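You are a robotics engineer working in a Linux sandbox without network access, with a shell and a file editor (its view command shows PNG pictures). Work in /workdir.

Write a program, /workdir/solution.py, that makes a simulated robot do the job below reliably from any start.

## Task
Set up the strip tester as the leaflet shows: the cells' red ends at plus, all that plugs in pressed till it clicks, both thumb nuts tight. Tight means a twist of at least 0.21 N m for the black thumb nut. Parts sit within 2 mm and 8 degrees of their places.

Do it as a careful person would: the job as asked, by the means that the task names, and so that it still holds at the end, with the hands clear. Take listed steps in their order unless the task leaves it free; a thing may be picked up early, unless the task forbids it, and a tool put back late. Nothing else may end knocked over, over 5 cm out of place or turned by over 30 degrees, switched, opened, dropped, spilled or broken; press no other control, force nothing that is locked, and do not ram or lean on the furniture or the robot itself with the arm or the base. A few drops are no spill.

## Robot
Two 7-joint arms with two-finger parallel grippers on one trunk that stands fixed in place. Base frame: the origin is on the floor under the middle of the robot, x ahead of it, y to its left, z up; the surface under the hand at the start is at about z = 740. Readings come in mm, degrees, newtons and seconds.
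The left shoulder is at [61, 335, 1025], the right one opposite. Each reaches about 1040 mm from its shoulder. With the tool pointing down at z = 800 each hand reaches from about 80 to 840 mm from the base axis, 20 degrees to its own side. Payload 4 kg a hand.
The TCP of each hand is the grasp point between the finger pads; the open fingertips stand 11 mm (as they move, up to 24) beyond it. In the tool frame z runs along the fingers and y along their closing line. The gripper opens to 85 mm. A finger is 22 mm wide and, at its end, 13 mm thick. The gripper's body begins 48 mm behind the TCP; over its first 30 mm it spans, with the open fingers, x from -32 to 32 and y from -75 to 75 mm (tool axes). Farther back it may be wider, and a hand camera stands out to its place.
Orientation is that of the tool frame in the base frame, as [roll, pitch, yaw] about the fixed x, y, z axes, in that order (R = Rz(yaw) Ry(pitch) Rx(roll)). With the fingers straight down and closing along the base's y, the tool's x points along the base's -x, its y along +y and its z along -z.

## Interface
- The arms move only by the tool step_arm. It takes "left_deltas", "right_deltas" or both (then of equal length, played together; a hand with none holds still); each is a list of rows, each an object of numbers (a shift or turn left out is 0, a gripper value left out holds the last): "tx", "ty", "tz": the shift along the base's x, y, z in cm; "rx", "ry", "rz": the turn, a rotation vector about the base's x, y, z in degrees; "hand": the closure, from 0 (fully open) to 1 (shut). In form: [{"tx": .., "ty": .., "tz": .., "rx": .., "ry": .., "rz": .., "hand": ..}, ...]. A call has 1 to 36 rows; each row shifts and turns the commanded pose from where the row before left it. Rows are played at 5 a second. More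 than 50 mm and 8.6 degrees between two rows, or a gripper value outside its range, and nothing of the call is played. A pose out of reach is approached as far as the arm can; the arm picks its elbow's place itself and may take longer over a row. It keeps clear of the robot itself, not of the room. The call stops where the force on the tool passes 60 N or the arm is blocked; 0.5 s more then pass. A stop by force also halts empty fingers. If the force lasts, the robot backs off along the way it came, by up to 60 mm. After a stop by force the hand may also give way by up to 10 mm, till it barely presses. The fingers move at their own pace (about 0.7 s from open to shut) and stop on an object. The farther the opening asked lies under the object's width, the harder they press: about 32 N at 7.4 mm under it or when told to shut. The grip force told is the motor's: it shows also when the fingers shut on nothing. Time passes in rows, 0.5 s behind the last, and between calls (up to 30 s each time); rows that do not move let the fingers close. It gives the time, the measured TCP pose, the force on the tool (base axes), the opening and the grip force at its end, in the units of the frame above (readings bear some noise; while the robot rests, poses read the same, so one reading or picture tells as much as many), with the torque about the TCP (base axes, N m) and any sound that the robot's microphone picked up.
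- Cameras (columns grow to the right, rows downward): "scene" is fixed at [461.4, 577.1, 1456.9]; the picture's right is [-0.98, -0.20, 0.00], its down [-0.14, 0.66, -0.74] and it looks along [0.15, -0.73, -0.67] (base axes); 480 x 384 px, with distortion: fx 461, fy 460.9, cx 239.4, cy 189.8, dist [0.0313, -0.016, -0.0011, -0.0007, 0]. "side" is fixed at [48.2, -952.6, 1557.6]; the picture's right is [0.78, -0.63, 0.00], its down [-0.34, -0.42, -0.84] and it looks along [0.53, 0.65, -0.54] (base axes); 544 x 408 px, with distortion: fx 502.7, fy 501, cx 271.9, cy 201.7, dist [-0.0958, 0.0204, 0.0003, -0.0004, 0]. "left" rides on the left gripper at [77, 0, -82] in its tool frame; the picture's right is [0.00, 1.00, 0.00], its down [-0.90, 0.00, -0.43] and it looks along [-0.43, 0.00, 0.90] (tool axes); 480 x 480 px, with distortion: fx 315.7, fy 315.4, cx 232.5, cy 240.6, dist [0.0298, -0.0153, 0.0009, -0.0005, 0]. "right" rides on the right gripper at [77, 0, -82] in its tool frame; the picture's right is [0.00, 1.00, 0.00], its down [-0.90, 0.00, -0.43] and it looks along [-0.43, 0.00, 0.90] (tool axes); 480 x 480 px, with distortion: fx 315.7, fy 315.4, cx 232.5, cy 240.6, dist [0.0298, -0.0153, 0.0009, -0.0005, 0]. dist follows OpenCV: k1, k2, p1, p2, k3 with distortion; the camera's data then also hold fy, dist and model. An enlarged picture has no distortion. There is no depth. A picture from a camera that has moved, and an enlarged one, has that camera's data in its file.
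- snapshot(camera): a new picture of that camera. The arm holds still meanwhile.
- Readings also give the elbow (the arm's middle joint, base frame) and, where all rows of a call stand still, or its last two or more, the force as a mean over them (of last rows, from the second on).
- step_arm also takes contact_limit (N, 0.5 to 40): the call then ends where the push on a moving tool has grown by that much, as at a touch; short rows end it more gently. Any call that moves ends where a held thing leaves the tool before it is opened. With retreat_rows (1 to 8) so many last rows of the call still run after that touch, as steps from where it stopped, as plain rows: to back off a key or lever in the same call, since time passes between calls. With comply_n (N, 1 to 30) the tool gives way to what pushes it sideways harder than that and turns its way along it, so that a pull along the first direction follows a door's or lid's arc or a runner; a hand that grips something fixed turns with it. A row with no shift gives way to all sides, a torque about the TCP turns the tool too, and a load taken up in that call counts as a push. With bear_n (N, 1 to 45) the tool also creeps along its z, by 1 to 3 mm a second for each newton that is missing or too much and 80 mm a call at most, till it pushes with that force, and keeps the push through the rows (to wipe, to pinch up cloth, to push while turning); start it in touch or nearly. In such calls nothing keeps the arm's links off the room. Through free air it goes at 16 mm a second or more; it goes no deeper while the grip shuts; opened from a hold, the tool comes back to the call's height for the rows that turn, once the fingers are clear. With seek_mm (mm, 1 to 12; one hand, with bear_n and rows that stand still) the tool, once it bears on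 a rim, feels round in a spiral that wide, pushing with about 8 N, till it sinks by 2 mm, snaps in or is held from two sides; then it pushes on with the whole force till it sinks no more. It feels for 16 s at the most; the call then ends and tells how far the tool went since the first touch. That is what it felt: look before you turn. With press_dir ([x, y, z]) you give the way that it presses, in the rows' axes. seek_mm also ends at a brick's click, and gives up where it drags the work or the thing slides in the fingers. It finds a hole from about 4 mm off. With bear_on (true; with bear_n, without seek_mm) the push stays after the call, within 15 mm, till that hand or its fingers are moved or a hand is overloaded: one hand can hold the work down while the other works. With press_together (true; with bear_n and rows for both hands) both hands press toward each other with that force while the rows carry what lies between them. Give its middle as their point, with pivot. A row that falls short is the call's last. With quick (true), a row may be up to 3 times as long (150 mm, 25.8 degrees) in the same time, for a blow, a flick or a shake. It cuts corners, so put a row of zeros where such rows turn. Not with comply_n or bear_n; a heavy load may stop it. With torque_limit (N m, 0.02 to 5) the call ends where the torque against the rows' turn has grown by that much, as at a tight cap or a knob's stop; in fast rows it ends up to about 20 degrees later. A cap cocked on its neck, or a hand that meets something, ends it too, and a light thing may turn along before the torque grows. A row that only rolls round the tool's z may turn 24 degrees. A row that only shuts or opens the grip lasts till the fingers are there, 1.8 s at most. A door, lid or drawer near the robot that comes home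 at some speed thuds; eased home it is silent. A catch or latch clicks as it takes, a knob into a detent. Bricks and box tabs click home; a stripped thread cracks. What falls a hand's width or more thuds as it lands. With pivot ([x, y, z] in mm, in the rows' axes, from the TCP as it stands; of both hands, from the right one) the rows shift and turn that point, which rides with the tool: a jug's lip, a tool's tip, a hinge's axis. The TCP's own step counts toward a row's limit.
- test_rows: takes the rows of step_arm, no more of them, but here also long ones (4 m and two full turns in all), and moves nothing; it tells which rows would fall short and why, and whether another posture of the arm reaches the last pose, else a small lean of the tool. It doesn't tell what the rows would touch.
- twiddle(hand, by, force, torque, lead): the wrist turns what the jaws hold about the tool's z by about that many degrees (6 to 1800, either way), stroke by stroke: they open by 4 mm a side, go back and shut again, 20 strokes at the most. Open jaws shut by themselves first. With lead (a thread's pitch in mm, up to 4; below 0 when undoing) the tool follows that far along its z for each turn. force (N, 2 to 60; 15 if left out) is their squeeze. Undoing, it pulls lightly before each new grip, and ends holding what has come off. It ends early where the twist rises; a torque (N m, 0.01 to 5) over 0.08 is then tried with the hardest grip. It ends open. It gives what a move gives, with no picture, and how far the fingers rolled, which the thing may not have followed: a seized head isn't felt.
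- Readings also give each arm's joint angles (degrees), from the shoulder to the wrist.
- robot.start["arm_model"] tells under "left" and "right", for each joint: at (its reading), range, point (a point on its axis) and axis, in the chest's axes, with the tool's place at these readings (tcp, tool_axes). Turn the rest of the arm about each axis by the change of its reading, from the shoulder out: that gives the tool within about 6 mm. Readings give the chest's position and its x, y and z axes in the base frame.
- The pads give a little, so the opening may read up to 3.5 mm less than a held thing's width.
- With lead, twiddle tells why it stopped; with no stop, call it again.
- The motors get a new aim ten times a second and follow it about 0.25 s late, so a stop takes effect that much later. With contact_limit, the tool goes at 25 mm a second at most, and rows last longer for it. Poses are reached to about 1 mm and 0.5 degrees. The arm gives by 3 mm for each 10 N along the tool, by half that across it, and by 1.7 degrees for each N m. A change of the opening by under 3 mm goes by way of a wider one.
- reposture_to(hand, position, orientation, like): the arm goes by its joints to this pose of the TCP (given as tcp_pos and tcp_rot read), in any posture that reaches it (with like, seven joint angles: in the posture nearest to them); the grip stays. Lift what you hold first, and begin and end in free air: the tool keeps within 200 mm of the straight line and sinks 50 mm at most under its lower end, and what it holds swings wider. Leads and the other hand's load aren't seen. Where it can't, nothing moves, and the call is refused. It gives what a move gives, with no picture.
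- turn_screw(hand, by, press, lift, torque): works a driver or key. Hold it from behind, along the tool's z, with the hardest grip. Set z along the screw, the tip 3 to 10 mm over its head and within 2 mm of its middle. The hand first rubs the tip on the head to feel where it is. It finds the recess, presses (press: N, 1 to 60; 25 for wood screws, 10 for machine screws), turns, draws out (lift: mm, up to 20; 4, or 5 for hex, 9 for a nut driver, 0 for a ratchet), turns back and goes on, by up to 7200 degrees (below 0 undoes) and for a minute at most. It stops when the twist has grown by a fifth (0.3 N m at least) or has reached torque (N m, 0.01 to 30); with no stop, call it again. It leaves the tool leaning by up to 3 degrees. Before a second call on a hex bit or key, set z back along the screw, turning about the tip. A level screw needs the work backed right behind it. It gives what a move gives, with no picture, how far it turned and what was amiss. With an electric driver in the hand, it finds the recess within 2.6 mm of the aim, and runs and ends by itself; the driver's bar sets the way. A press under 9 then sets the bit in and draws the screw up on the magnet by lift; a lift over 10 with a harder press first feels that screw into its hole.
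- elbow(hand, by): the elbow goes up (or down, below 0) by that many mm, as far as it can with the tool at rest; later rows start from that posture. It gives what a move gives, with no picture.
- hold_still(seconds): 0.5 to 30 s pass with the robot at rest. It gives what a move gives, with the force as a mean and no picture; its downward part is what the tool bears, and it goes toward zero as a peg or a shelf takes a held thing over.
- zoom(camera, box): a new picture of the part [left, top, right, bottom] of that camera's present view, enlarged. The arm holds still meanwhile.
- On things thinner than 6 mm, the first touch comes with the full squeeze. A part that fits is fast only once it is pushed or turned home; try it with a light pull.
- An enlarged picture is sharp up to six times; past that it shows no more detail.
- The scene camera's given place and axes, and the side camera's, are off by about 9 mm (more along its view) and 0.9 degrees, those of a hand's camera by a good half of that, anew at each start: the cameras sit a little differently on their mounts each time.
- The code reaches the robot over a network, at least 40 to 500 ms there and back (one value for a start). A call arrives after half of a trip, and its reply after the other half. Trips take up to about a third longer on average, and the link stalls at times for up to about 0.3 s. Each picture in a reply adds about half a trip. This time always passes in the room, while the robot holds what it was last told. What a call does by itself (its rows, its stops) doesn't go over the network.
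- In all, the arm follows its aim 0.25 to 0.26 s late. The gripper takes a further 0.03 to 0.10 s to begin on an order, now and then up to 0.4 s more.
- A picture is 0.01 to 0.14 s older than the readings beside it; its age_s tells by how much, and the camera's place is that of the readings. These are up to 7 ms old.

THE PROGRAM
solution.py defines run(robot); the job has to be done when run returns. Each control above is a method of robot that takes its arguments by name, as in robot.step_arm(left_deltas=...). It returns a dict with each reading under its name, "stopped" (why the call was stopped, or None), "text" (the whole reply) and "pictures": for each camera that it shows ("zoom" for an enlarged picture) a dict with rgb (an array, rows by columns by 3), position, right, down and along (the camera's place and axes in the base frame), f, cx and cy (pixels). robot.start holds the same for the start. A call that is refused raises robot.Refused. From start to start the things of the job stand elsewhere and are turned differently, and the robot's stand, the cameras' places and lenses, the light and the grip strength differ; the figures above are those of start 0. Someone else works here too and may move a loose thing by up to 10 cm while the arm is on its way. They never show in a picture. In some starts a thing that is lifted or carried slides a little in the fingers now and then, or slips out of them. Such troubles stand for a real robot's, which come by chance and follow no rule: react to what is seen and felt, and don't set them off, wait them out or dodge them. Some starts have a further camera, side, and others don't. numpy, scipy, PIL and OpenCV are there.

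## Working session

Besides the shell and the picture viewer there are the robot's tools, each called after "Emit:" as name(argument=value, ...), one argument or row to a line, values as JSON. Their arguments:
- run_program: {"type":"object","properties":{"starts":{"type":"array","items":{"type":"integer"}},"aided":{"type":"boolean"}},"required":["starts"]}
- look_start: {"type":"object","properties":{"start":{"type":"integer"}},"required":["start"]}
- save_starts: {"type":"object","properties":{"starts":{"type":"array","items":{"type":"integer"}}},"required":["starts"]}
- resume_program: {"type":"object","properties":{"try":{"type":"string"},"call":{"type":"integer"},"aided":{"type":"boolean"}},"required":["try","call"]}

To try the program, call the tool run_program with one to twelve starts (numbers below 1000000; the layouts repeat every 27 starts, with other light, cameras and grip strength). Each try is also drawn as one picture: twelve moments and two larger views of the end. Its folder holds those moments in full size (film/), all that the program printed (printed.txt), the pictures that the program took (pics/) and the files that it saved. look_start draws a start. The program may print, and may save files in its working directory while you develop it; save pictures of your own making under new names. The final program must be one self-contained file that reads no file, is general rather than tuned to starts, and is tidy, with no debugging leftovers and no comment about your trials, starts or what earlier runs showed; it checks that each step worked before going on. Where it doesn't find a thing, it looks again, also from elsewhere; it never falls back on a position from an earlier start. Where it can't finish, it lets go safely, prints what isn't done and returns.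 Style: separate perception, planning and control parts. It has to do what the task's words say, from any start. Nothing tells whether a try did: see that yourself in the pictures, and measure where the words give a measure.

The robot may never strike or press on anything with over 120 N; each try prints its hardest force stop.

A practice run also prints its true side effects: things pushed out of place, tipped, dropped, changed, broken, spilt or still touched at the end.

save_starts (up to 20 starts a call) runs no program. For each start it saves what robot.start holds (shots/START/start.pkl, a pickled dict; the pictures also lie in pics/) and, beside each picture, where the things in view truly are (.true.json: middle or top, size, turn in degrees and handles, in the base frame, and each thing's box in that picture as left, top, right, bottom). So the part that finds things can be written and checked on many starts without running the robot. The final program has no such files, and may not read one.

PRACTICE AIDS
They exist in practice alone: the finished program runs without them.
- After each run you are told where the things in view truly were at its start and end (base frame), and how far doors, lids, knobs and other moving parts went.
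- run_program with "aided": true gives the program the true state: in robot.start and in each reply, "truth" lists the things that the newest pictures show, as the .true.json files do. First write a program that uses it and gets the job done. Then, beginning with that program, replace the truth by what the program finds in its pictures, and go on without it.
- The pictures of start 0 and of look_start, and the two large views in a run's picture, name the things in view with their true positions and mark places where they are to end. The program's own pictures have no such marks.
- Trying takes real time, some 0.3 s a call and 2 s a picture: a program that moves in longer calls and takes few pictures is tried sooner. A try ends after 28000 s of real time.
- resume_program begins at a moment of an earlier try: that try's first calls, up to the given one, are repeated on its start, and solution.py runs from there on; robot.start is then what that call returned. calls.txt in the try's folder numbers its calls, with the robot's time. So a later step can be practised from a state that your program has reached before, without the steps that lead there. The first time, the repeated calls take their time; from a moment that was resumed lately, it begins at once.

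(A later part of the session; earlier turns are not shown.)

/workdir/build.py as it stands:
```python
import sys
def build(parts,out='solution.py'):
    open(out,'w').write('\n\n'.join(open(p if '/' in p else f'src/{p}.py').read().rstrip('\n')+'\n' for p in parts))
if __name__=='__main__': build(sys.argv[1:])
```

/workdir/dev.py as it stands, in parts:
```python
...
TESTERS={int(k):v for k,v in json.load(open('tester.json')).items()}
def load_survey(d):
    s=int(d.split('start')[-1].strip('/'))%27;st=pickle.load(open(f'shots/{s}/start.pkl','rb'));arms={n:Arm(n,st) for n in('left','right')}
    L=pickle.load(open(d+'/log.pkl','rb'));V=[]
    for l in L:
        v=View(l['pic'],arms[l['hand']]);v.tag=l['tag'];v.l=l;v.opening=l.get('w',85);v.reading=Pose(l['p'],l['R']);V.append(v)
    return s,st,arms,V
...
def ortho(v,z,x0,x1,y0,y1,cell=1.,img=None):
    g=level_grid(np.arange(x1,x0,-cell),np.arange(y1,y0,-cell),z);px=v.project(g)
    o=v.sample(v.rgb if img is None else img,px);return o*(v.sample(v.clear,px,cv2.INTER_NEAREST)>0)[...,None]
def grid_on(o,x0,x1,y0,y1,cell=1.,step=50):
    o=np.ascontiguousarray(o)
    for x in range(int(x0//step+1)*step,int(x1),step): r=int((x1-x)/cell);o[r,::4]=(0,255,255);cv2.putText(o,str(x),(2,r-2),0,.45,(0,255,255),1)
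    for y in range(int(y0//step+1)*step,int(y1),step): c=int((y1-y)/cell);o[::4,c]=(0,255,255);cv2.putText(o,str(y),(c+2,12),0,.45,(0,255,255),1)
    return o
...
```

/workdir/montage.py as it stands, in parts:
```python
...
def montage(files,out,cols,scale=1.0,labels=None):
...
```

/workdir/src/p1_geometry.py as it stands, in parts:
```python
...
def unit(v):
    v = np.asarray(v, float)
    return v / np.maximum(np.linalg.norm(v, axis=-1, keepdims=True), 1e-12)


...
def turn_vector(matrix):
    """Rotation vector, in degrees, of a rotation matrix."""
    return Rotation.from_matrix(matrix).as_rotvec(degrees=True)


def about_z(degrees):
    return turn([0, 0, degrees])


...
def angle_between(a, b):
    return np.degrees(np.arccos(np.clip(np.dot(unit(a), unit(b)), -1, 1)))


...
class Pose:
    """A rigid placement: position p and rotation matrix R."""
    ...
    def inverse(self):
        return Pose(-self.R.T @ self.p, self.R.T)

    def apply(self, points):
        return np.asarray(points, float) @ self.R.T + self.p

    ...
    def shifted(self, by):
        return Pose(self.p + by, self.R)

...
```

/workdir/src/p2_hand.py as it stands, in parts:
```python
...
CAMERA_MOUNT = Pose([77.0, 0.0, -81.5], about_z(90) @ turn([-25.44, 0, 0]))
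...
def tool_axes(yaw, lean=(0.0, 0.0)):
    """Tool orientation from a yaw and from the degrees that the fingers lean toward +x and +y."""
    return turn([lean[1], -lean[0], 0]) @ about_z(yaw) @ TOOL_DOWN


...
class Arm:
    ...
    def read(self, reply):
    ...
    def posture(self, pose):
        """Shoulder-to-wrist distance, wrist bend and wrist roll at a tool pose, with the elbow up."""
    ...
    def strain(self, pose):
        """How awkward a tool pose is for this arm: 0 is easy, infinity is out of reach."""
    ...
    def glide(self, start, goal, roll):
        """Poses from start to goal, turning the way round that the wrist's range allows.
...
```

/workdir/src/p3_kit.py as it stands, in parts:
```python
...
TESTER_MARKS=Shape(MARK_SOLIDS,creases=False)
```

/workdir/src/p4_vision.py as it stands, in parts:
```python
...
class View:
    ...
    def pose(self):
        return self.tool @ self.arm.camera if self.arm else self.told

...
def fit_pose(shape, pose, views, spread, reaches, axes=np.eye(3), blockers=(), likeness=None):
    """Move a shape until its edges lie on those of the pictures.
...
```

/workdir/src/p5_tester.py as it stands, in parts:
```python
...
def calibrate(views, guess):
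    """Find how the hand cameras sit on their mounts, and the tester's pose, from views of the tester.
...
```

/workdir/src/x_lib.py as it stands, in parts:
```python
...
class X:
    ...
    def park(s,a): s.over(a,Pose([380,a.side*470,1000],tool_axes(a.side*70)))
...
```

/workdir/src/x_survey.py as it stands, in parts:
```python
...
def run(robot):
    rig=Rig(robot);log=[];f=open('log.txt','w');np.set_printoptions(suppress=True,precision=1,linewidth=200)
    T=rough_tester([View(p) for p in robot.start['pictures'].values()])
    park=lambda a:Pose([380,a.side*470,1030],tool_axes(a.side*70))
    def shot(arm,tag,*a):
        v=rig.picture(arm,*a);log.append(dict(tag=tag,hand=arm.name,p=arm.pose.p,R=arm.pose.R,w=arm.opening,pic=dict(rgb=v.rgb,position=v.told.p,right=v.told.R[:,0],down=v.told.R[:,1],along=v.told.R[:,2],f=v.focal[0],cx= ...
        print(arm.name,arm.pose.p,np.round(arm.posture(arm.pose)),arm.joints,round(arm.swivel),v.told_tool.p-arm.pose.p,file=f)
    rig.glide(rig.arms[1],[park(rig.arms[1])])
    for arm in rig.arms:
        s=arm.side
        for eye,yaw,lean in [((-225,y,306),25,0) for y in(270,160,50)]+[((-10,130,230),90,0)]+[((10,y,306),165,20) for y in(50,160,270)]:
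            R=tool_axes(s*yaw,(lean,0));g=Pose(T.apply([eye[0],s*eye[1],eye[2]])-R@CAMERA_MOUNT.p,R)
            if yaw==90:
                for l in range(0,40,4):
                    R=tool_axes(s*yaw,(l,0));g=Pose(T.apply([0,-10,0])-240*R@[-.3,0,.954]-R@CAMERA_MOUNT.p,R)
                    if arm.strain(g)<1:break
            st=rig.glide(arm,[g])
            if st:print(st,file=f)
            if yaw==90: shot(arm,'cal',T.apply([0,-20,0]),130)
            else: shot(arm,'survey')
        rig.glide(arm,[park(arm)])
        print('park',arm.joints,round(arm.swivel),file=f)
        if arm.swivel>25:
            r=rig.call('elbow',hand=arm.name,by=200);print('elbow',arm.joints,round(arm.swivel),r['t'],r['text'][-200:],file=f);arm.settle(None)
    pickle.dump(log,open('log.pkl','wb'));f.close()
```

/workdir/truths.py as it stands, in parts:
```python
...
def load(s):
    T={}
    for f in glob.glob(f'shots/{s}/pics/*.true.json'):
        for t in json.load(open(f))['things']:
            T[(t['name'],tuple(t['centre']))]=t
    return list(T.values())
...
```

```bash
cd /workdir && cat lg.py montage.py truths.py t_cal.py t_joint.py ll.sh; cat src/x_lib.py; cat tester.json; python3 lg.py runs/013_start38 0 14 0.7
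```

```text
import sys,pickle,numpy as np,cv2
from montage import montage
d=sys.argv[1];L=pickle.load(open(d+'/log.pkl','rb'))
a=int(sys.argv[2]) if len(sys.argv)>2 else 0;b=int(sys.argv[3]) if len(sys.argv)>3 else 99
sc=float(sys.argv[4]) if len(sys.argv)>4 else .65
I=list(range(len(L)))[a:b]
montage([(255*(L[i]['pic']['rgb'][:,:,::-1]/255.)**.8).astype('u1') for i in I],'v/a.png',int(1600/480/sc),sc,[f"{i} {L[i]['tag']}" for i in I])
import sys,cv2,numpy as np
def montage(files,out,cols,scale=1.0,labels=None):
    ims=[cv2.imread(f) if isinstance(f,str) else f for f in files]
    ims=[cv2.resize(i,None,fx=scale,fy=scale,interpolation=cv2.INTER_AREA if scale<1 else cv2.INTER_CUBIC) for i in ims]
    h=max(i.shape[0] for i in ims);w=max(i.shape[1] for i in ims)
    rows=(len(ims)+cols-1)//cols
    M=np.zeros((rows*h,cols*w,3),np.uint8)
    for k,i in enumerate(ims):
        r,c=divmod(k,cols);M[r*h:r*h+i.shape[0],c*w:c*w+i.shape[1]]=i
        if labels: cv2.putText(M,str(labels[k]),(c*w+4,r*h+18),0,0.6,(0,255,255),2)
    cv2.imwrite(out,M)
if __name__=='__main__':
    montage(sys.argv[4:],sys.argv[1],int(sys.argv[2]),float(sys.argv[3]),[f.split('/')[-1] for f in sys.argv[4:]])
import json,glob,numpy as np
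def load(s):
    T={}
    for f in glob.glob(f'shots/{s}/pics/*.true.json'):
        for t in json.load(open(f))['things']:
            T[(t['name'],tuple(t['centre']))]=t
    return list(T.values())
if __name__=='__main__':
    A={}
    for s in range(27):
        L=load(s)
        print(s,len(L),end='; ')
        for t in L: A.setdefault(t['name'],[]).append((s,t))
    print()
    for n,L in A.items():
        C=np.array([t['centre'] for s,t in L])
        print(n,len(L),C.min(0),C.max(0),set(tuple(t['size']) for s,t in L),set(k for s,t in L for k in t))
        print('   tilts',[(s,t['tilt'],t['centre'][2]) for s,t in L if t['tilt']>0])
    for n in ['sample strip','clear press plate']:
        for s,t in A[n]: print(s,t['centre'],t['yaw'],t['tilt'],t['foot_top_z'])
exec(open('dev.py').read())
for d in sorted(glob.glob('runs/007*')):
    s,st,arms,V=load_survey(d);t0=time.time()
    g=rough_tester([View(p) for p in st['pictures'].values()]);t1=time.time()
    T,m=calibrate([v for v in V if v.tag=='cal'],g)
    print(s,g.p,g.heading,T.p-[*TESTERS[s],774],round(T.heading,3),round(m,3),round(t1-t0,1),round(time.time()-t1,1))
    for a in arms.values():
        e=CAMERA_MOUNT.inverse()@a.camera;print('   ',e.p,turn_vector(e.R),np.array([fit_pose(TESTER_MARKS,T,[v],[3,3,0,0,0,0],(1.5,1,.7)).p[:2]-T.p[:2] for v in V if v.arm is a]).ravel(),a.camera_offset)
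exec(open('dev.py').read())
import sys
FOCAL_SPREAD=.001
D=[]
for d in sorted(glob.glob('runs/007*')):
    s,st,arms,V=load_survey(d)
    g=rough_tester([View(p) for p in st['pictures'].values()])
    T,m=calibrate([v for v in V if v.tag=='cal'],g)
    D.append((s,arms,V,Pose([*TESTERS[s],774])))
S=[(box(31.3,126,(0,7.3)),(34.2,0)),(box(24.6,14.5,(0,7.3)),(-44,-14)),(box(28.7,22.5,(0,7.3)),(-44,-47)),(cylinder(12,(0,7.3)),(-44,-83)),(cylinder(12,(0,7.3)),(-44,-117)),(box(21.8,3,(0,15)),(-44,11)),(box(21.8,3,(0,15)),(-44,77)),(box(148,276,(-.1,0)),(0,0))]
dims=np.array([[*at,1,1,1] for _,at in S],float)
cams=[a for _,arms,_,_ in D for a in arms.values()]
cp=np.array([[*(e:=CAMERA_MOUNT.inverse()@a.camera).p,*turn_vector(e.R),0,0,0] for a in cams])
tp=np.zeros((len(cams),4))
for k,(s,arms,V,T) in enumerate(D):
    for v in V: v.c0=v.centre.copy()
def run(fs,cs,reaches):
  global dims,cp,tp
  for reach in reaches:
    M=[]
    for k,a in enumerate(cams):
        s,arms,V,T0=D[k//2];T=T0.nudged([*tp[k,:3],0,0,tp[k,3]])
        a.camera=CAMERA_MOUNT@Pose(cp[k,:3],turn(cp[k,3:6]));a.focal_scale=1+cp[k,6]/100
        for v in V:
            if v.arm is not a: continue
            v.centre=v.c0+cp[k,7:]*v.told_focal[0]/315.7
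            for j,(so,_) in enumerate(S):
                if j==7: continue
                sh=Shape([Solid(so.corners*dims[j,2:]+[*dims[j,:2],0])],creases=False,spacing=2)
                e=Edges(v,sh,T).search(reach);f=e.found
                if f.sum()>3: M.append((k,v,j,(e.local[f]-[*dims[j,:2],0])/dims[j,2:],e.pixels[f]+e.across[f]*e.offset[f,None],e.across[f],e.scale[f]))
    def one(m,c,t,dm):
        k,v,j,P,uv,n,sc=m
        q=(v.tool@CAMERA_MOUNT@Pose(c[:3],turn(c[3:6]))).local(D[k//2][3].nudged([*t[:3],0,0,t[3]]).apply(P*dm[2:]+[*dm[:2],0]))
        return ((q[:,:2]/q[:,2:]*v.told_focal*(1+c[6]/100)+v.c0+c[7:]*v.told_focal[0]/315.7-uv)*n).sum(1)/sc
    nc=len(cams);N=nc*13+dims.size
    for it in range(3):
        H=np.zeros((N,N));b=np.zeros(N);R=[]
        for m in M:
            k,v,j=m[:3];x=np.r_[cp[k],tp[k],dims[j]];f=lambda x:one(m,x[:9],x[9:13],x[13:]);r=f(x)
            J=np.array([(f(x+1e-4*e)-r)/1e-4 for e in np.eye(18)]).T;w=1/(1+(r/(.35*reach))**2)**2
            i=np.r_[k*13+np.arange(13),nc*13+j*5+np.arange(5)]
            H[np.ix_(i,i)]+=J.T@(J*w[:,None]);b[i]+=J.T@(w*r);R.append(r)
        x=np.r_[np.c_[cp,tp].ravel(),dims.ravel()];x0=np.r_[np.zeros(nc*13),np.array([[*at,1,1,1] for _,at in S]).ravel()]
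        sp=np.r_[np.tile([5,5,8,.6,.6,.6,fs,cs,cs,1,1,1,.3],nc),np.tile([1,1,.1,.3,.2],len(S))]
        x=x-np.linalg.solve(H+np.diag(sp**-2.),b+(x-x0)/sp**2)
        y=x[:nc*13].reshape(-1,13);cp,tp,dims=y[:,:9],y[:,9:],x[nc*13:].reshape(-1,5)
  print('fs',fs,'cs',cs,'med',np.median(abs(np.concatenate(R))),[round(float(np.median(abs(np.concatenate([r for r,m in zip(R,M) if m[0]==k])))),2) for k in range(nc)])
  print(np.c_[cp,tp]);print(np.c_[dims[:,:2],dims[:,2:]*[np.ptp(s_.corners,axis=0) for s_,_ in S]][:7])
run(.001,.001,(2.5,2,1.5,1,1))
run(5,.001,(2,1.5,1,1))
run(5,8,(2,1.5,1,1))
grep -v "^   err" $1/log.txt | sed 's/; the commanded pose is now the measured one//; s/stopped in row//; s/it sank and bears again, or is held from two sides/SANK/; s/ ([a-z]* hand)//; s/the [a-z]* tool went since the first touch/went/; s/ T \[[^]]*\]//; s/  */ /g; s/ \[\]$//' | cut -c1-${2:-250}
import pickle,time
np.set_printoptions(suppress=True,precision=1,linewidth=200)
class X:
    def __init__(s,robot):
        s.r=robot;s.log=[];s.f=open('log.txt','w')
        st=dict(robot.start)
        if 'arm_model' not in st: st['arm_model']=ARM_MODEL
        s.L,s.R=s.arms=[Arm(n,st) for n in('left','right')];s.last=robot.start
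        s.grip={a:a.opening for a in s.arms}
    def p(s,*a): print(*a,file=s.f,flush=True)
    def call(s,name,**kw):
        r=getattr(s.r,name)(**kw)
        if 'left_tcp_pos' in r:
            for a in s.arms:a.read(r)
            s.last=r
        return r
    def show(s,a,tag=''):
        r=s.last;y,l=yaw_and_lean(a.pose.R)
        s.p(tag,'t',r['t'],a.name[0],a.pose.p,round(y,1),l,'F',a.force,'T',[round(float(t),2) for t in a.torque],'w',a.opening,a.squeeze,(r['stopped'] or '').replace('the force on the tool changed by as much as was asked; the commanded pose now lies on the row\'s line, as far along as the tool got','TOUCH'),[l for l in r['text'].split('\n') if not l.startswith(('left_','right_','chest','t:','truth','stopped','left joints','right joints'))])
    def play(s,a,poses,opening=None,tag=None,**kw):
        rows=[dict(zip(('tx','ty','tz','rx','ry','rz'),map(float,[*(q.p-p.p)/10,*turn_vector(q.R@p.R.T)]))) for p,q in zip([a.pose]+poses,poses)]
        if opening is not None: rows[0]['hand']=float(np.clip(1-opening/85,0,1))
        for k in range(0,len(rows),36):
            r=s.call('step_arm',**{a.name+'_deltas':rows[k:k+36]},**kw)
            if r['stopped']:break
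        if tag is not None or r['stopped']: s.show(a,tag)
        return r
    def go(s,a,goal,opening=None,tag=None,**kw):
        path,_=a.glide(a.pose,goal,a.joints[6]);path=[a.drawn_in(p) for p in path]
        return s.play(a,path+path[-1:],opening,tag,**kw)
    def over(s,a,goal,opening=None,tag=None,z=880):
        path=[];p=a.pose;roll=a.joints[6]
        for w in(Pose([*p.p[:2],max(z,p.p[2])],p.R),Pose([*goal.p[:2],max(z,goal.p[2])],goal.R),goal):
            seg,roll=a.glide(p,w,roll);path+=[a.drawn_in(q) for q in seg];p=w
        r=s.play(a,path+path[-1:],opening,tag);s.p('   err',a.pose.p-goal.p,turn_vector(a.pose.R@goal.R.T),a.joints);return r
    def line(s,a,d,step=10,still=0,**kw):
        d=np.array(d,float);n=int(np.linalg.norm(d)/step-1e-6)+1
        return s.play(a,[a.pose.shifted(d*min(k,n)/n) for k in range(1,n+1+still)],**kw)
    def hand(s,a,opening,tag='hand'): return s.play(a,[a.pose],opening,tag)
    def shot(s,a,tag,P=None,rad=40):
        box=[0,0,480,480]
        if P is not None:
            q=(a.pose@a.camera).local(P);u=q[:2]/q[2]*315.5+[232.5,240.6];r=np.clip(315*rad/q[2],30,240);u=np.clip(u,r,480-r)
            box=[int(u[0]-r),int(u[1]-r),int(u[0]-r)+int(2*r),int(u[1]-r)+int(2*r)]
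        z=s.r.zoom(camera=a.name,box=box);pic=z['pictures']['zoom']
        s.log.append(dict(tag=tag,hand=a.name,p=a.pose.p,R=a.pose.R,w=a.opening,pic=pic,truth=z.get('truth'),other=[(b.pose.p,b.pose.R,b.opening) for b in s.arms if b is not a][0]))
        return View(pic,a)
    def view(s,a,P,dist,yaws,want=(0,0,-1),zmin=890,xmax=2000,ang=12):
        best=[]
        for yaw in yaws:
            for lean in [(0,0)]+[(c*np.cos(b),c*np.sin(b)) for c in(12,24,36) for b in np.radians(np.arange(0,360,30))]:
                R=tool_axes(yaw,lean);d=R@[-np.sin(np.radians(ang)),0,np.cos(np.radians(ang))]
                g=Pose(P-d*dist-R@CAMERA_MOUNT.p,R)
                if g.p[2]<zmin or g.p[0]>xmax: continue
                best.append((a.strain(g)+(angle_between(d,want)/15)**2+abs(a.posture(g)[2]-a.joints[6])/120,len(best),g))
        c,_,g=min(best)
        if np.isfinite(c): s.go(a,g);return True
    def park(s,a): s.over(a,Pose([380,a.side*470,1000],tool_axes(a.side*70)))
    def save(s): pickle.dump(s.log,open('log.pkl','wb'))
    def pick(s,a,xy,yaw,width,tipz,extra=12,tag=''):
        z=tipz+fingertip(width)
        s.over(a,Pose([*xy,z+35],tool_axes(yaw)),width+extra)
        s.go(a,Pose([*xy,z],tool_axes(yaw)),tag='down '+tag,contact_limit=5)
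        s.hand(a,0,'shut');s.at=a.pose.p.copy()
        s.line(a,[0,0,70],35,still=1,tag='lift');s.shot(a,'held '+tag,a.pose.apply([0,0,20]),45)
        return z
    def put(s,a,p,yaw,up,width,seek=4,bear=15,tag='',extra=8):
        p=np.array(p,float)
        s.over(a,Pose(p+[0,0,up],tool_axes(yaw)),z=900)
        s.go(a,Pose(p+[0,0,up],tool_axes(yaw)),tag='above '+tag)
        s.shot(a,'above '+tag,a.pose.apply([0,0,25]),50)
        s.line(a,[0,0,-up-3],4,tag=f'touch (want {p})',contact_limit=4)
        if seek: s.play(a,[a.pose]*3,tag='seek',bear_n=bear,seek_mm=seek)
        s.shot(a,'in '+tag,a.pose.apply([0,0,25]),50)
        if extra:
            s.hand(a,width+extra,'open');s.line(a,[0,0,45],25,still=1);z=s.shot(a,'after '+tag,p-[0,0,20],50)
    def truth(s,a,name,P):
        s.view(a,np.array([*P,750.]),260,[a.side*k for k in(0,45,90,135,180)]);s.shot(a,'find '+name)
        t=min([t for t in s.log[-1]['truth'] if name in t['name']],key=lambda t:np.hypot(*(np.array(t['centre'][:2])-P)));s.p(t);return t
    def blob(s,a,P,f,z=765):
        P=np.array([*P,z],float)
        for k in range(2):
            s.view(a,P,190,[a.side*k for k in(0,45,90,135,180)],ang=0,zmin=850);v=s.shot(a,'blob',P,45)
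            xs,ys=P[0]+np.arange(-30,30,.25),P[1]+np.arange(-30,30,.25)
            r,g,b=np.moveaxis(v.sample(v.rgb,v.project(level_grid(xs,ys,z))).astype('f4'),2,0)
            c=max(cv2.findContours(cv2.morphologyEx(f(r,g,b).astype('u1'),cv2.MORPH_CLOSE,np.ones((9,9))),cv2.RETR_EXTERNAL,cv2.CHAIN_APPROX_NONE)[0],key=cv2.contourArea)
            (j,i),(w,h),ang=cv2.minAreaRect(c);B=cv2.boxPoints(((j,i),(w,h),ang));e=max([B[1]-B[0],B[2]-B[1]],key=np.linalg.norm)
            P=np.array([xs[0]+i/4,ys[0]+j/4,z]);yaw=np.degrees(np.arctan2(e[0],e[1]));s.p('blob',P,yaw,w/4,h/4)
        return P[:2],yaw
{"0": [775, -90], "1": [725, 110], "2": [725, -40], "3": [625, -40], "4": [625, 10], "5": [625, 10], "6": [475, -140], "7": [625, 60], "8": [675, -40], "9": [625, 60], "10": [725, -40], "11": [725, -90], "12": [625, -40], "13": [675, 10], "14": [725, 110], "15": [725, 110], "16": [625, -90], "17": [725, 110], "18": [625, 110], "19": [725, 110], "20": [675, 10], "21": [725, 10], "22": [675, -40], "23": [675, -40], "24": [575, 60], "25": [675, -40], "26": [675, 60]}
```

View /workdir/v/a.png

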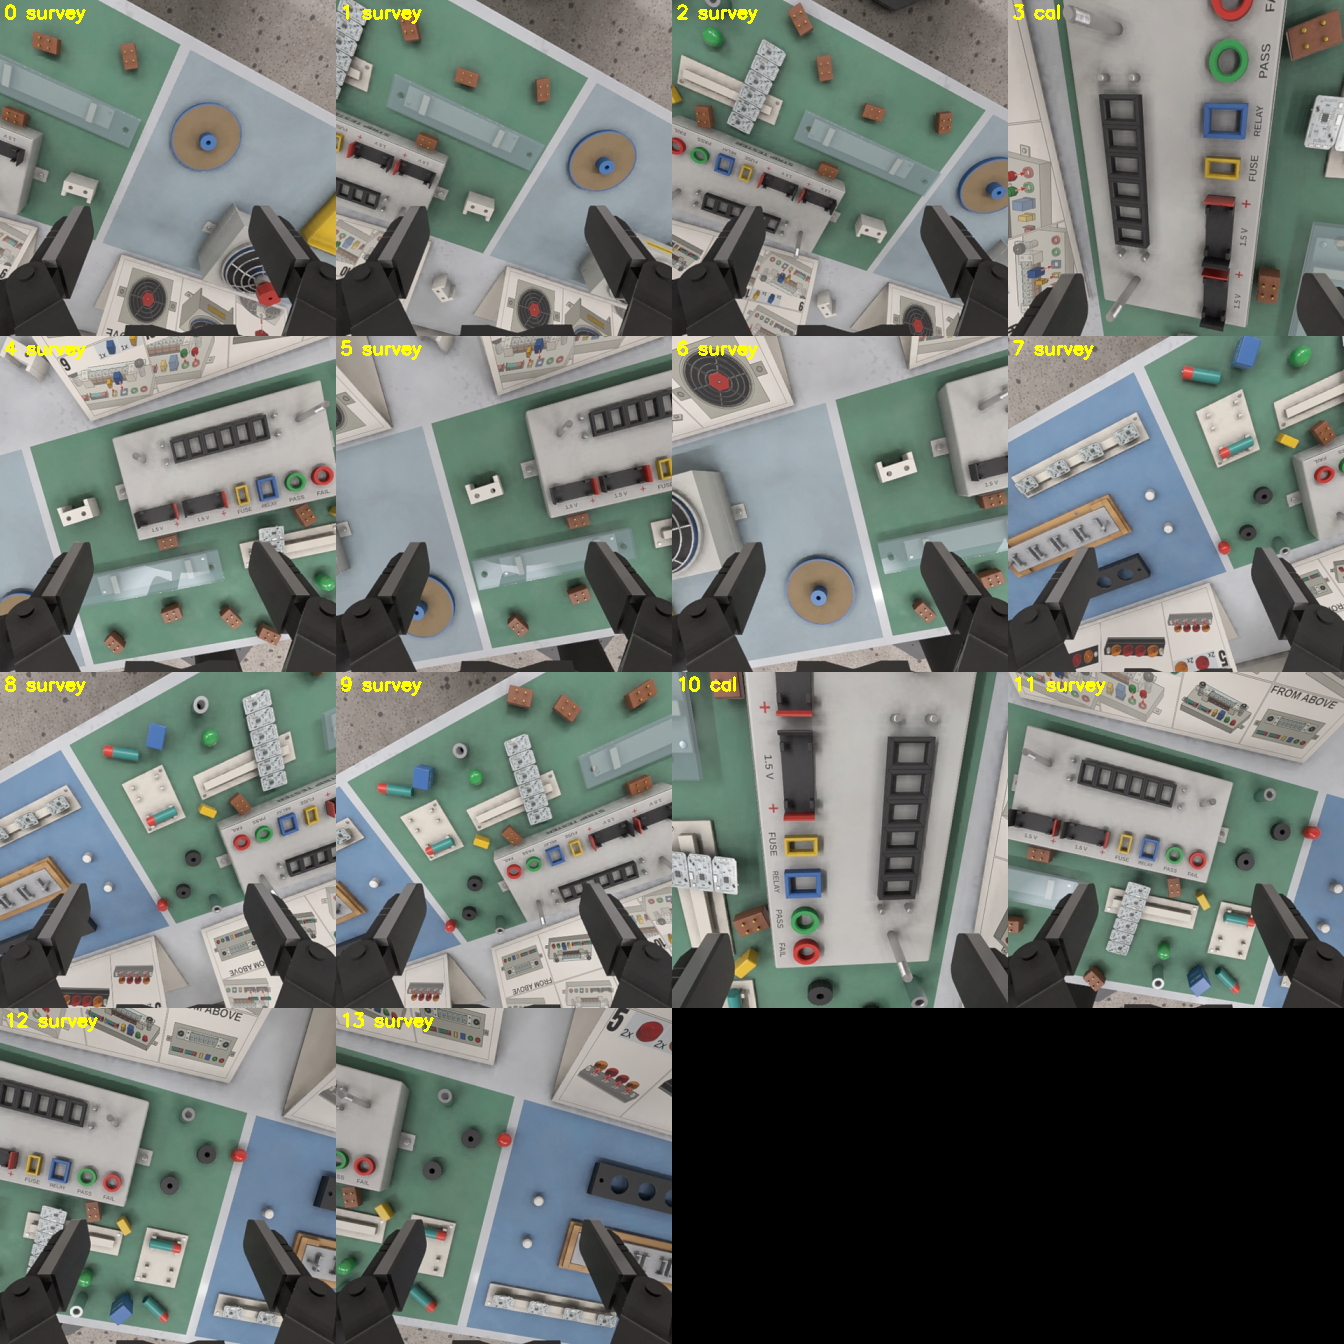

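```bash
cd /workdir && cat > t_cal2.py <<'E'
exec(open('dev.py').read())
for d in sorted(glob.glob('runs/013*')):
    s,st,arms,V=load_survey(d);t0=time.time()
    g=Pose([TESTERS[s][0]+3,TESTERS[s][1]-3,774],about_z(2))
    T,m=calibrate(V,g)
    print(s,T.p-[*TESTERS[s],774],round(T.heading,3),round(m,3),round(time.time()-t0,1))
    for a in arms.values():
        e=CAMERA_MOUNT.inverse()@a.camera;print('   ',e.p,turn_vector(e.R),np.array([fit_pose(TESTER_MARKS,T,[v],[3,3,0,0,0,0],(1.5,1,.7)).p[:2]-T.p[:2] for v in V if v.arm is a]).ravel(),a.camera_offset)
    pickle.dump((s,T,arms,V),open(f'cal{s}.pkl','wb'))
E
python3 t_cal2.py; ls runs/013_start38 runs/013_start38/pics | head -50; cat runs/013_start38/pics/*zoom*.json | head -c 600
```

```text
6 [-0.03 -0.23 -1.47] -0.015 0.173 6.8
    [-4.63 -5.34 -1.81] [-0.3   0.05 -0.03] [ 0.    0.   -0.28 -0.02  0.01  0.01 -0.01  0.03  0.13  0.05  0.41  0.01  0.    0.  ] [ 0.38  0.24 -0.37]
    [ 2.87  5.36 13.33] [0.33 0.09 0.12] [-0.03  0.02 -0.38  0.19  0.24 -0.24  0.12 -0.02 -0.02  0.02  0.49 -0.02  0.59 -0.09] [-0.57  0.68 -0.75]
11 [ 0.38  0.14 -0.21] -0.055 0.123 6.3
    [-4.74  2.08 -2.99] [-0.12  0.24  0.17] [ 0.    0.   -0.06 -0.18 -0.01  0.    0.04 -0.03  0.04 -0.02 -0.2   0.18  0.    0.  ] [ 0.12 -0.56 -0.43]
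    [-1.31 -1.16 -5.07] [-0.17 -0.2   0.1 ] [ 0.48  0.32 -0.15 -0.11  0.14  0.09  0.02 -0.05  0.    0.04  0.43 -0.05  0.42  0.16] [ 0.62  1.06 -0.96]
runs/013_start38:
calls.txt
film
film.png
log.pkl
log.txt
pics
printed.txt
solution.py

runs/013_start38/pics:
000_left.json
000_left.png
000_right.json
000_right.png
000_scene.json
000_scene.png
000_side.json
000_side.png
003_zoom.json
003_zoom.png
006_zoom.json
006_zoom.png
008_zoom.json
008_zoom.png
011_zoom.json
011_zoom.png
013_zoom.json
013_zoom.png
016_zoom.json
016_zoom.png
018_zoom.json
018_zoom.png
022_zoom.json
022_zoom.png
024_zoom.json
024_zoom.png
027_zoom.json
027_zoom.png
029_zoom.json
029_zoom.png
032_zoom.json
032_zoom.png
034_zoom.json
034_zoom.png
036_zoom.json
036_zoom.png
{"position": [478.7, 179.2, 1079.8], "right": [-0.4199, 0.9076, 0.0011], "down": [0.8196, 0.3787, 0.4301], "along": [0.3899, 0.1815, -0.9028], "f": 319.1, "cx": 232.2, "cy": 240.9, "age_s": 0.137}{"position": [484.0, 65.6, 1082.3], "right": [-0.4278, 0.9038, -0.0001], "down": [0.8141, 0.3854, 0.4344], "along": [0.3927, 0.1858, -0.9007], "f": 319.1, "cx": 232.2, "cy": 240.9, "age_s": 0.118}{"position": [484.2, -43.3, 1077.7], "right": [-0.42, 0.9075, -0.0005], "down": [0.8183, 0.3789, 0.4323], "along": [0.3925, 0.1812, -0.9017], "f": 319.1, "cx": 232.2, "cy": 240.9, "age_s": 0.134}{"position": 
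```

```bash
cd /workdir && python3 -c "
from truths import *
for s in list(range(29))+[54]:
    L=load(s);print(s,sorted(set(round(t['centre'][2],1) for t in L if 'nut' in t['name'] or 'sleeve' in t['name'] or 'block' in t['name'])),end=' | ')
print()
for t in load(11):print(t)
" | cut -c1-900
```

```text
0 [747.0, 752.0, 756.0] | 1 [747.0, 752.0, 756.0] | 2 [747.0, 752.0, 756.0] | 3 [747.0, 752.0, 756.0] | 4 [747.0, 752.0, 756.0] | 5 [747.0, 752.0, 756.0] | 6 [747.0, 752.0, 756.0] | 7 [747.0, 752.0, 756.0] | 8 [747.0, 752.0, 756.0] | 9 [747.0, 752.0, 756.0] | 10 [747.0, 752.0, 756.0] | 11 [747.0, 752.0, 756.0] | 12 [747.0, 752.0, 756.0] | 13 [747.0, 752.0, 756.0] | 14 [747.0, 752.0, 756.0] | 15 [747.0, 752.0, 756.0] | 16 [747.0, 752.0, 756.0] | 17 [747.0, 752.0, 756.0] | 18 [747.0, 752.0, 756.0] | 19 [747.0, 752.0, 756.0] | 20 [747.0, 752.0, 756.0] | 21 [747.0, 752.0, 756.0] | 22 [747.0, 752.0, 756.0] | 23 [747.0, 752.0, 756.0] | 24 [747.0, 752.0, 756.0] | 25 [747.0, 752.0, 756.0] | 26 [747.0, 752.0, 756.0] | 27 [747.0, 752.0, 756.0] | 28 [747.0, 752.0, 756.0] | 54 [747.0, 752.0, 756.0] | 
{'name': 'white end stop', 'centre': [712.0, 131.0, 756.0], 'size': [28.0, 48.0, 32.0], 'yaw': -176.0, 'tilt': 0, 'foot_top_z': [740.0, 772.0], 'box': [246, 319, 281, 350]}
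{'name': 'spacer sleeve', 'centre': [485.0, -198.0, 756.0], 'size': [18.0, 17.0, 33.0], 'yaw': -76.0, 'tilt': 0, 'foot_top_z': [740.0, 773.0], 'box': [-19, 176, 9, 199]}
{'name': 'white end stop', 'centre': [945.0, 148.0, 756.0], 'size': [28.0, 48.0, 32.0], 'yaw': -44.0, 'tilt': 0, 'foot_top_z': [740.0, 772.0], 'box': [252, 416, 283, 452]}
{'name': 'spacer sleeve', 'centre': [797.0, -286.0, 756.0], 'size': [18.0, 17.0, 33.0], 'yaw': 57.0, 'tilt': 0, 'foot_top_z': [740.0, 773.0], 'box': [-12, 364, 14, 388]}
{'name': 'sample strip', 'centre': [564.0, -131.0, 753.0], 'size': [126.0, 34.0, 6.0], 'yaw': -5.0, 'tilt': 9, 'foot_top_z': [740.0, 766.0], 'box': [48, 197, 81, 291]}
{'name': 'clear press plate', 'centre': [585.0, 61.0, 756.0], 'size': [238.0, 48.0, 8.0], 'yaw': -91.0, 'tilt': 0, 'foot_top_z': [752.0, 760.0], 'box': [121, 242, 305, 278]}
{'name': 'brown probe block', 'centre': [492.0, 135.0, 752.0], 'size': [18.0, 30.0, 25.0], 'yaw': 122.0, 'tilt': 0, 'foot_top_z': [740.0, 765.0], 'box': [260, 177, 285, 208]}
{'name': 'brown probe block', 'centre': [499.0, -54.0, 752.0], 'size': [18.0, 30.0, 25.0], 'yaw': -59.0, 'tilt': 0, 'foot_top_z': [740.0, 765.0], 'box': [100, 183, 131, 212]}
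{'name': 'brown probe block', 'centre': [635.0, 11.0, 752.0], 'size': [18.0, 30.0, 25.0], 'yaw': -179.0, 'tilt': 0, 'foot_top_z': [740.0, 765.0], 'box': [167, 282, 190, 299]}
{'name': 'brown probe block', 'centre': [523.0, 33.0, 752.0], 'size': [18.0, 30.0, 25.0], 'yaw': 8.0, 'tilt': 0, 'foot_top_z': [740.0, 765.0], 'box': [175, 206, 203, 227]}
{'name': 'brown probe block', 'centre': [631.0, -188.0, 752.0], 'size': [18.0, 30.0, 25.0], 'yaw': -71.0, 'tilt': 0, 'foot_top_z': [740.0, 765.0], 'box': [21, 276, 50, 302]}
{'name': 'brown probe block', 'centre': [462.0, -103.0, 752.0], 'size': [18.0, 30.0, 25.0], 'yaw': 143.0, 'tilt': 0, 'foot_top_z': [740.0, 765.0], 'box': [51, 152, 86, 183]}
{'name': 'black thumb nut', 'centre': [751.0, -331.0, 747.0], 'size': [28.0, 28.0, 15.0], 'yaw': 85.0, 'tilt': 0, 'foot_top_z': [740.0, 755.0]}
{'name': 'black thumb nut', 'centre': [692.0, -288.0, 747.0], 'size': [28.0, 28.0, 15.0], 'yaw': 100.0, 'tilt': 0, 'foot_top_z': [740.0, 755.0], 'box': [-19, 312, -6, 331]}
{'name': 'teal round cell', 'centre': [491.0, -317.0, 747.0], 'size': [50.0, 14.0, 14.0], 'yaw': -123.0, 'tilt': 128, 'foot_top_z': [737.0, 757.0]}
{'name': 'teal round cell', 'centre': [600.0, -305.0, 751.0], 'size': [50.0, 14.0, 14.0], 'yaw': -90.0, 'tilt': 3, 'foot_top_z': [744.0, 759.0]}
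```

```bash
cd /workdir && cat > t_mos.py <<'E'
exec(open('dev.py').read())
import sys
s,T,arms,V=pickle.load(open(f'cal{sys.argv[1]}.pkl','rb'))
x0,x1,y0,y1=T.p[0]-330,T.p[0]+330,T.p[1]-520,T.p[1]+520
O=np.array([ortho(v,740,x0,x1,y0,y1).astype('f4') for v in V if v.tag!='cal']);O[O.sum(-1)==0]=np.nan
M=np.nan_to_num(np.nanmedian(O,0)).astype('u1')
cv2.imwrite('v/a.png',cv2.resize(grid_on((255*(M[:,:,::-1]/255)**.8).astype('u1'),x0,x1,y0,y1,step=100),None,fx=1.4,fy=1.4))
E
python3 t_mos.py 11 2>/dev/null
```

```text
(no output)
```

View /workdir/v/a.png

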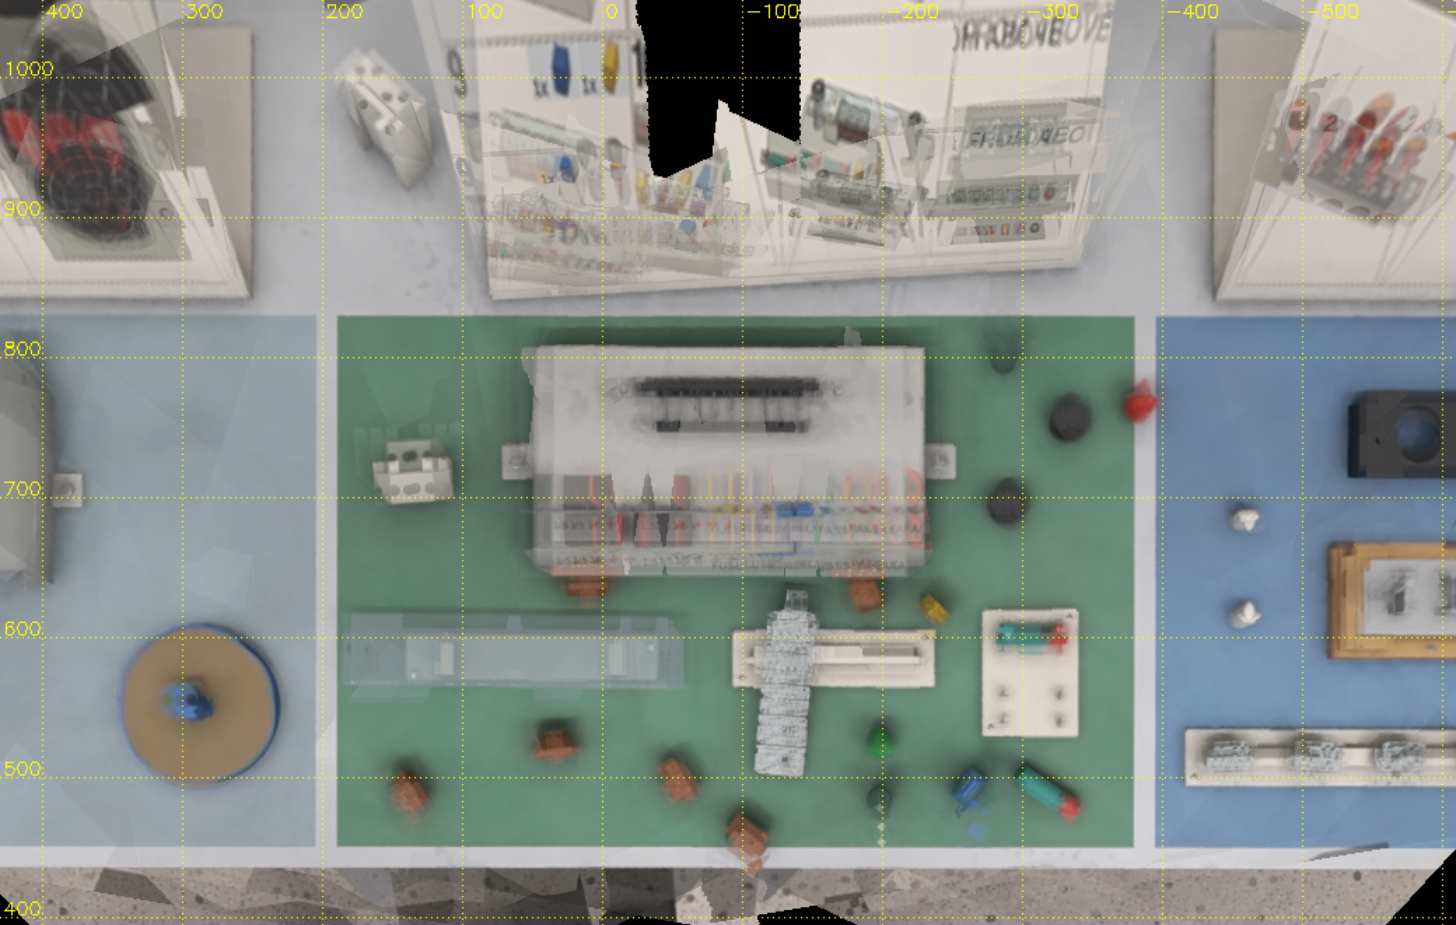

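```bash
cd /workdir && cat > t_st.py <<'E'
exec(open('dev.py').read())
import sys
def homography(v,R,f,c):
    K=np.array([[v.focal[0],0,v.centre[0]],[0,v.focal[1],v.centre[1]],[0,0,1]])
    return K@v.pose.R.T@R@np.linalg.inv(np.array([[f,0,c[0]],[0,f,c[1]],[0,0,1]]))
def stereo(a,b,near=110):
    base=b.pose.p-a.pose.p;x=unit(base);y=unit(np.cross(a.pose.R[:,2]+b.pose.R[:,2],x));R=np.c_[x,y,np.cross(x,y)]
    f=260;n=int(f*np.linalg.norm(base)/near/16+1)*16;c=(260+n,260);size=(520+n,520)
    I=[cv2.warpPerspective(v.rgb,homography(v,R,f,c),size,flags=cv2.INTER_LINEAR|cv2.WARP_INVERSE_MAP) for v in(a,b)]
    M=[cv2.warpPerspective(v.clear,homography(v,R,f,c),size,flags=cv2.INTER_NEAREST|cv2.WARP_INVERSE_MAP) for v in(a,b)]
    d=cv2.StereoSGBM_create(0,n,3,8*27,32*27,1,31,12,60,2,cv2.STEREO_SGBM_MODE_HH4).compute(*I)/16.
    g=cv2.GaussianBlur(I[0].astype('f4').mean(2),(0,0),.8);tex=abs(cv2.Sobel(g,-1,1,0))/8
    r,cc=np.nonzero((d>5)&(tex>3)&(cv2.erode(M[0],np.ones((7,7)))>0));dd=d[r,cc];c2=np.clip(np.round(cc-dd).astype(int),0,None)
    g2=cv2.GaussianBlur(I[1].astype('f4').mean(2),(0,0),.8)
    w=cv2.remap(g2,(np.arange(size[0])[None]-d).astype('f4'),np.repeat(np.arange(size[1],dtype='f4')[:,None],size[0],1),1)
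    B=lambda z:cv2.blur(z,(9,7));ncc=(B(g*w)-B(g)*B(w))/np.sqrt((B(g*g)-B(g)**2+4)*(B(w*w)-B(w)**2+4))
    k=(cv2.erode(M[1],np.ones((7,7)))[r,c2]>0)&(ncc[r,cc]>.85);r,cc,dd=r[k],cc[k],dd[k]
    z=f*np.linalg.norm(base)/dd
    return a.pose.p+np.c_[(cc-c[0])/f*z,(r-c[1])/f*z,z]@R.T
out=[]
for s in(11,6):
    s,T,arms,V=pickle.load(open(f'cal{s}.pkl','rb'));t0=time.time()
    P=np.vstack([stereo(V[i],V[i+1]) for i in(0,1,4,5,7,8,11,12)]);print(time.time()-t0,len(P))
    x0,x1,y0,y1=T.p[0]-330,T.p[0]+400,T.p[1]-620,T.p[1]+620
    H=np.full((int(x1-x0)//4+1,int(y1-y0)//4+1),-50.);k=(P[:,0]>x0)&(P[:,0]<x1)&(P[:,1]>y0)&(P[:,1]<y1);P=P[k]
    np.maximum.at(H,(((x1-P[:,0])/4).astype(int),((y1-P[:,1])/4).astype(int)),P[:,2]-740)
    im=cv2.applyColorMap(np.clip(H*1.3+20,0,255).astype('u1'),cv2.COLORMAP_TURBO)*(H>-20)[...,None].astype('u1')
    out.append(grid_on(cv2.resize(im,None,fx=3,fy=3,interpolation=0),x0,x1,y0,y1,4/3,100))
montage(out,'v/a.png',1)
E
python3 t_st.py
```

```text
4.519627094268799 88867
4.3844428062438965 74340
```

View /workdir/v/a.png

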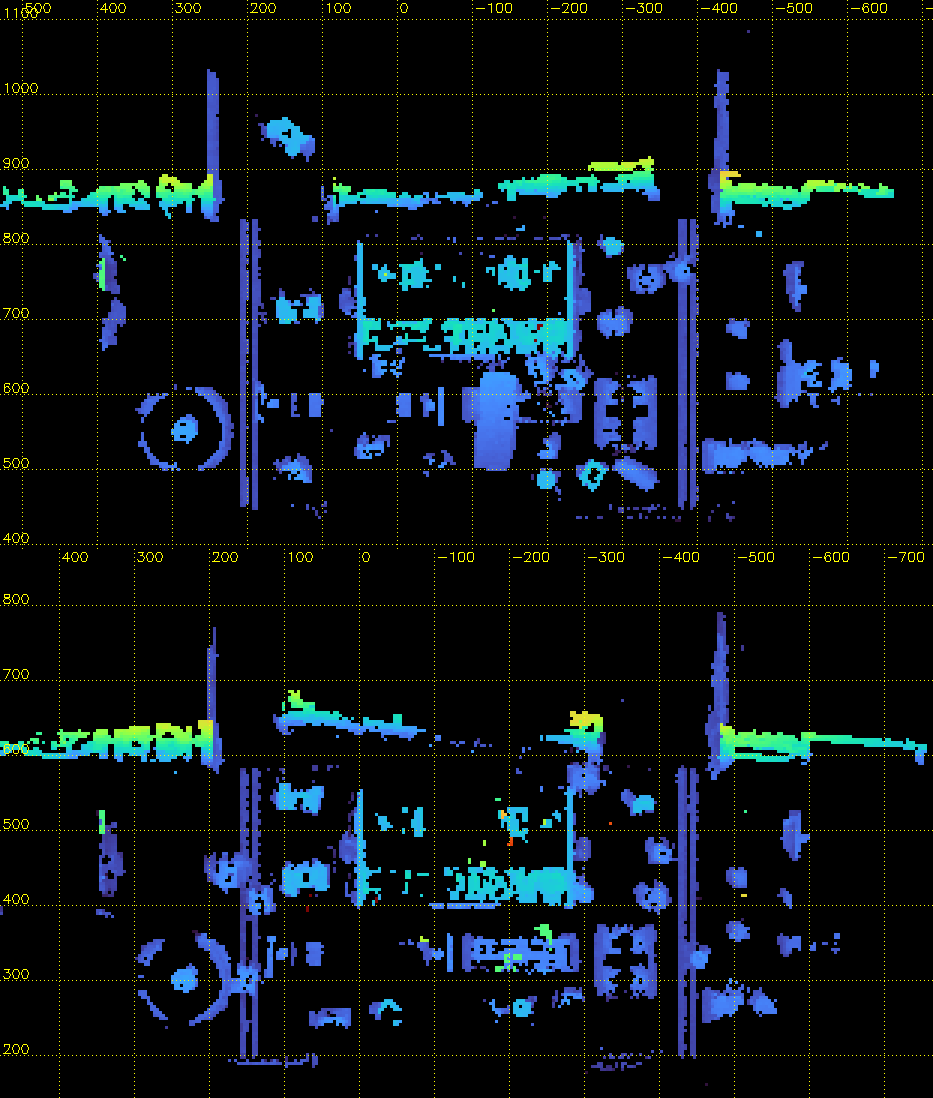

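```bash
cd /workdir && python3 - <<'E'
s=open('src/x_survey.py').read()
s=s.replace("""        rig.glide(arm,[park(arm)])
""","""        P=T.apply([150,s*270,0]);best=[]
        for yaw in range(-180,180,20):
            for lean in [(0,0)]+[(c*np.cos(b),c*np.sin(b)) for c in(12,24,36) for b in np.radians(np.arange(0,360,30))]:
                R=tool_axes(yaw,lean);d=R@[-.26,0,.966]
                g=Pose(P-d*420-R@CAMERA_MOUNT.p,R);g2=g.shifted(50*R[:,1])
                if g.p[2]<950 or max(g.p[0],g2.p[0])>T.p[0]+20: continue
                best.append((arm.strain(g)+arm.strain(g2)+(angle_between(d,[.5,0,-.87])/15)**2+abs(arm.posture(g)[2]-arm.joints[6])/120,len(best),g,g2))
        for g in min(best)[2:]:
            rig.glide(arm,[g]);shot(arm,'scout')
        rig.glide(arm,[park(arm)])
""")
open('src/x_survey.py','w').write(s)
E
python3 build.py p0_head p1_geometry p2_hand p3_kit p4_vision p5_tester p7_rig x_survey
```

```text
(no output)
```

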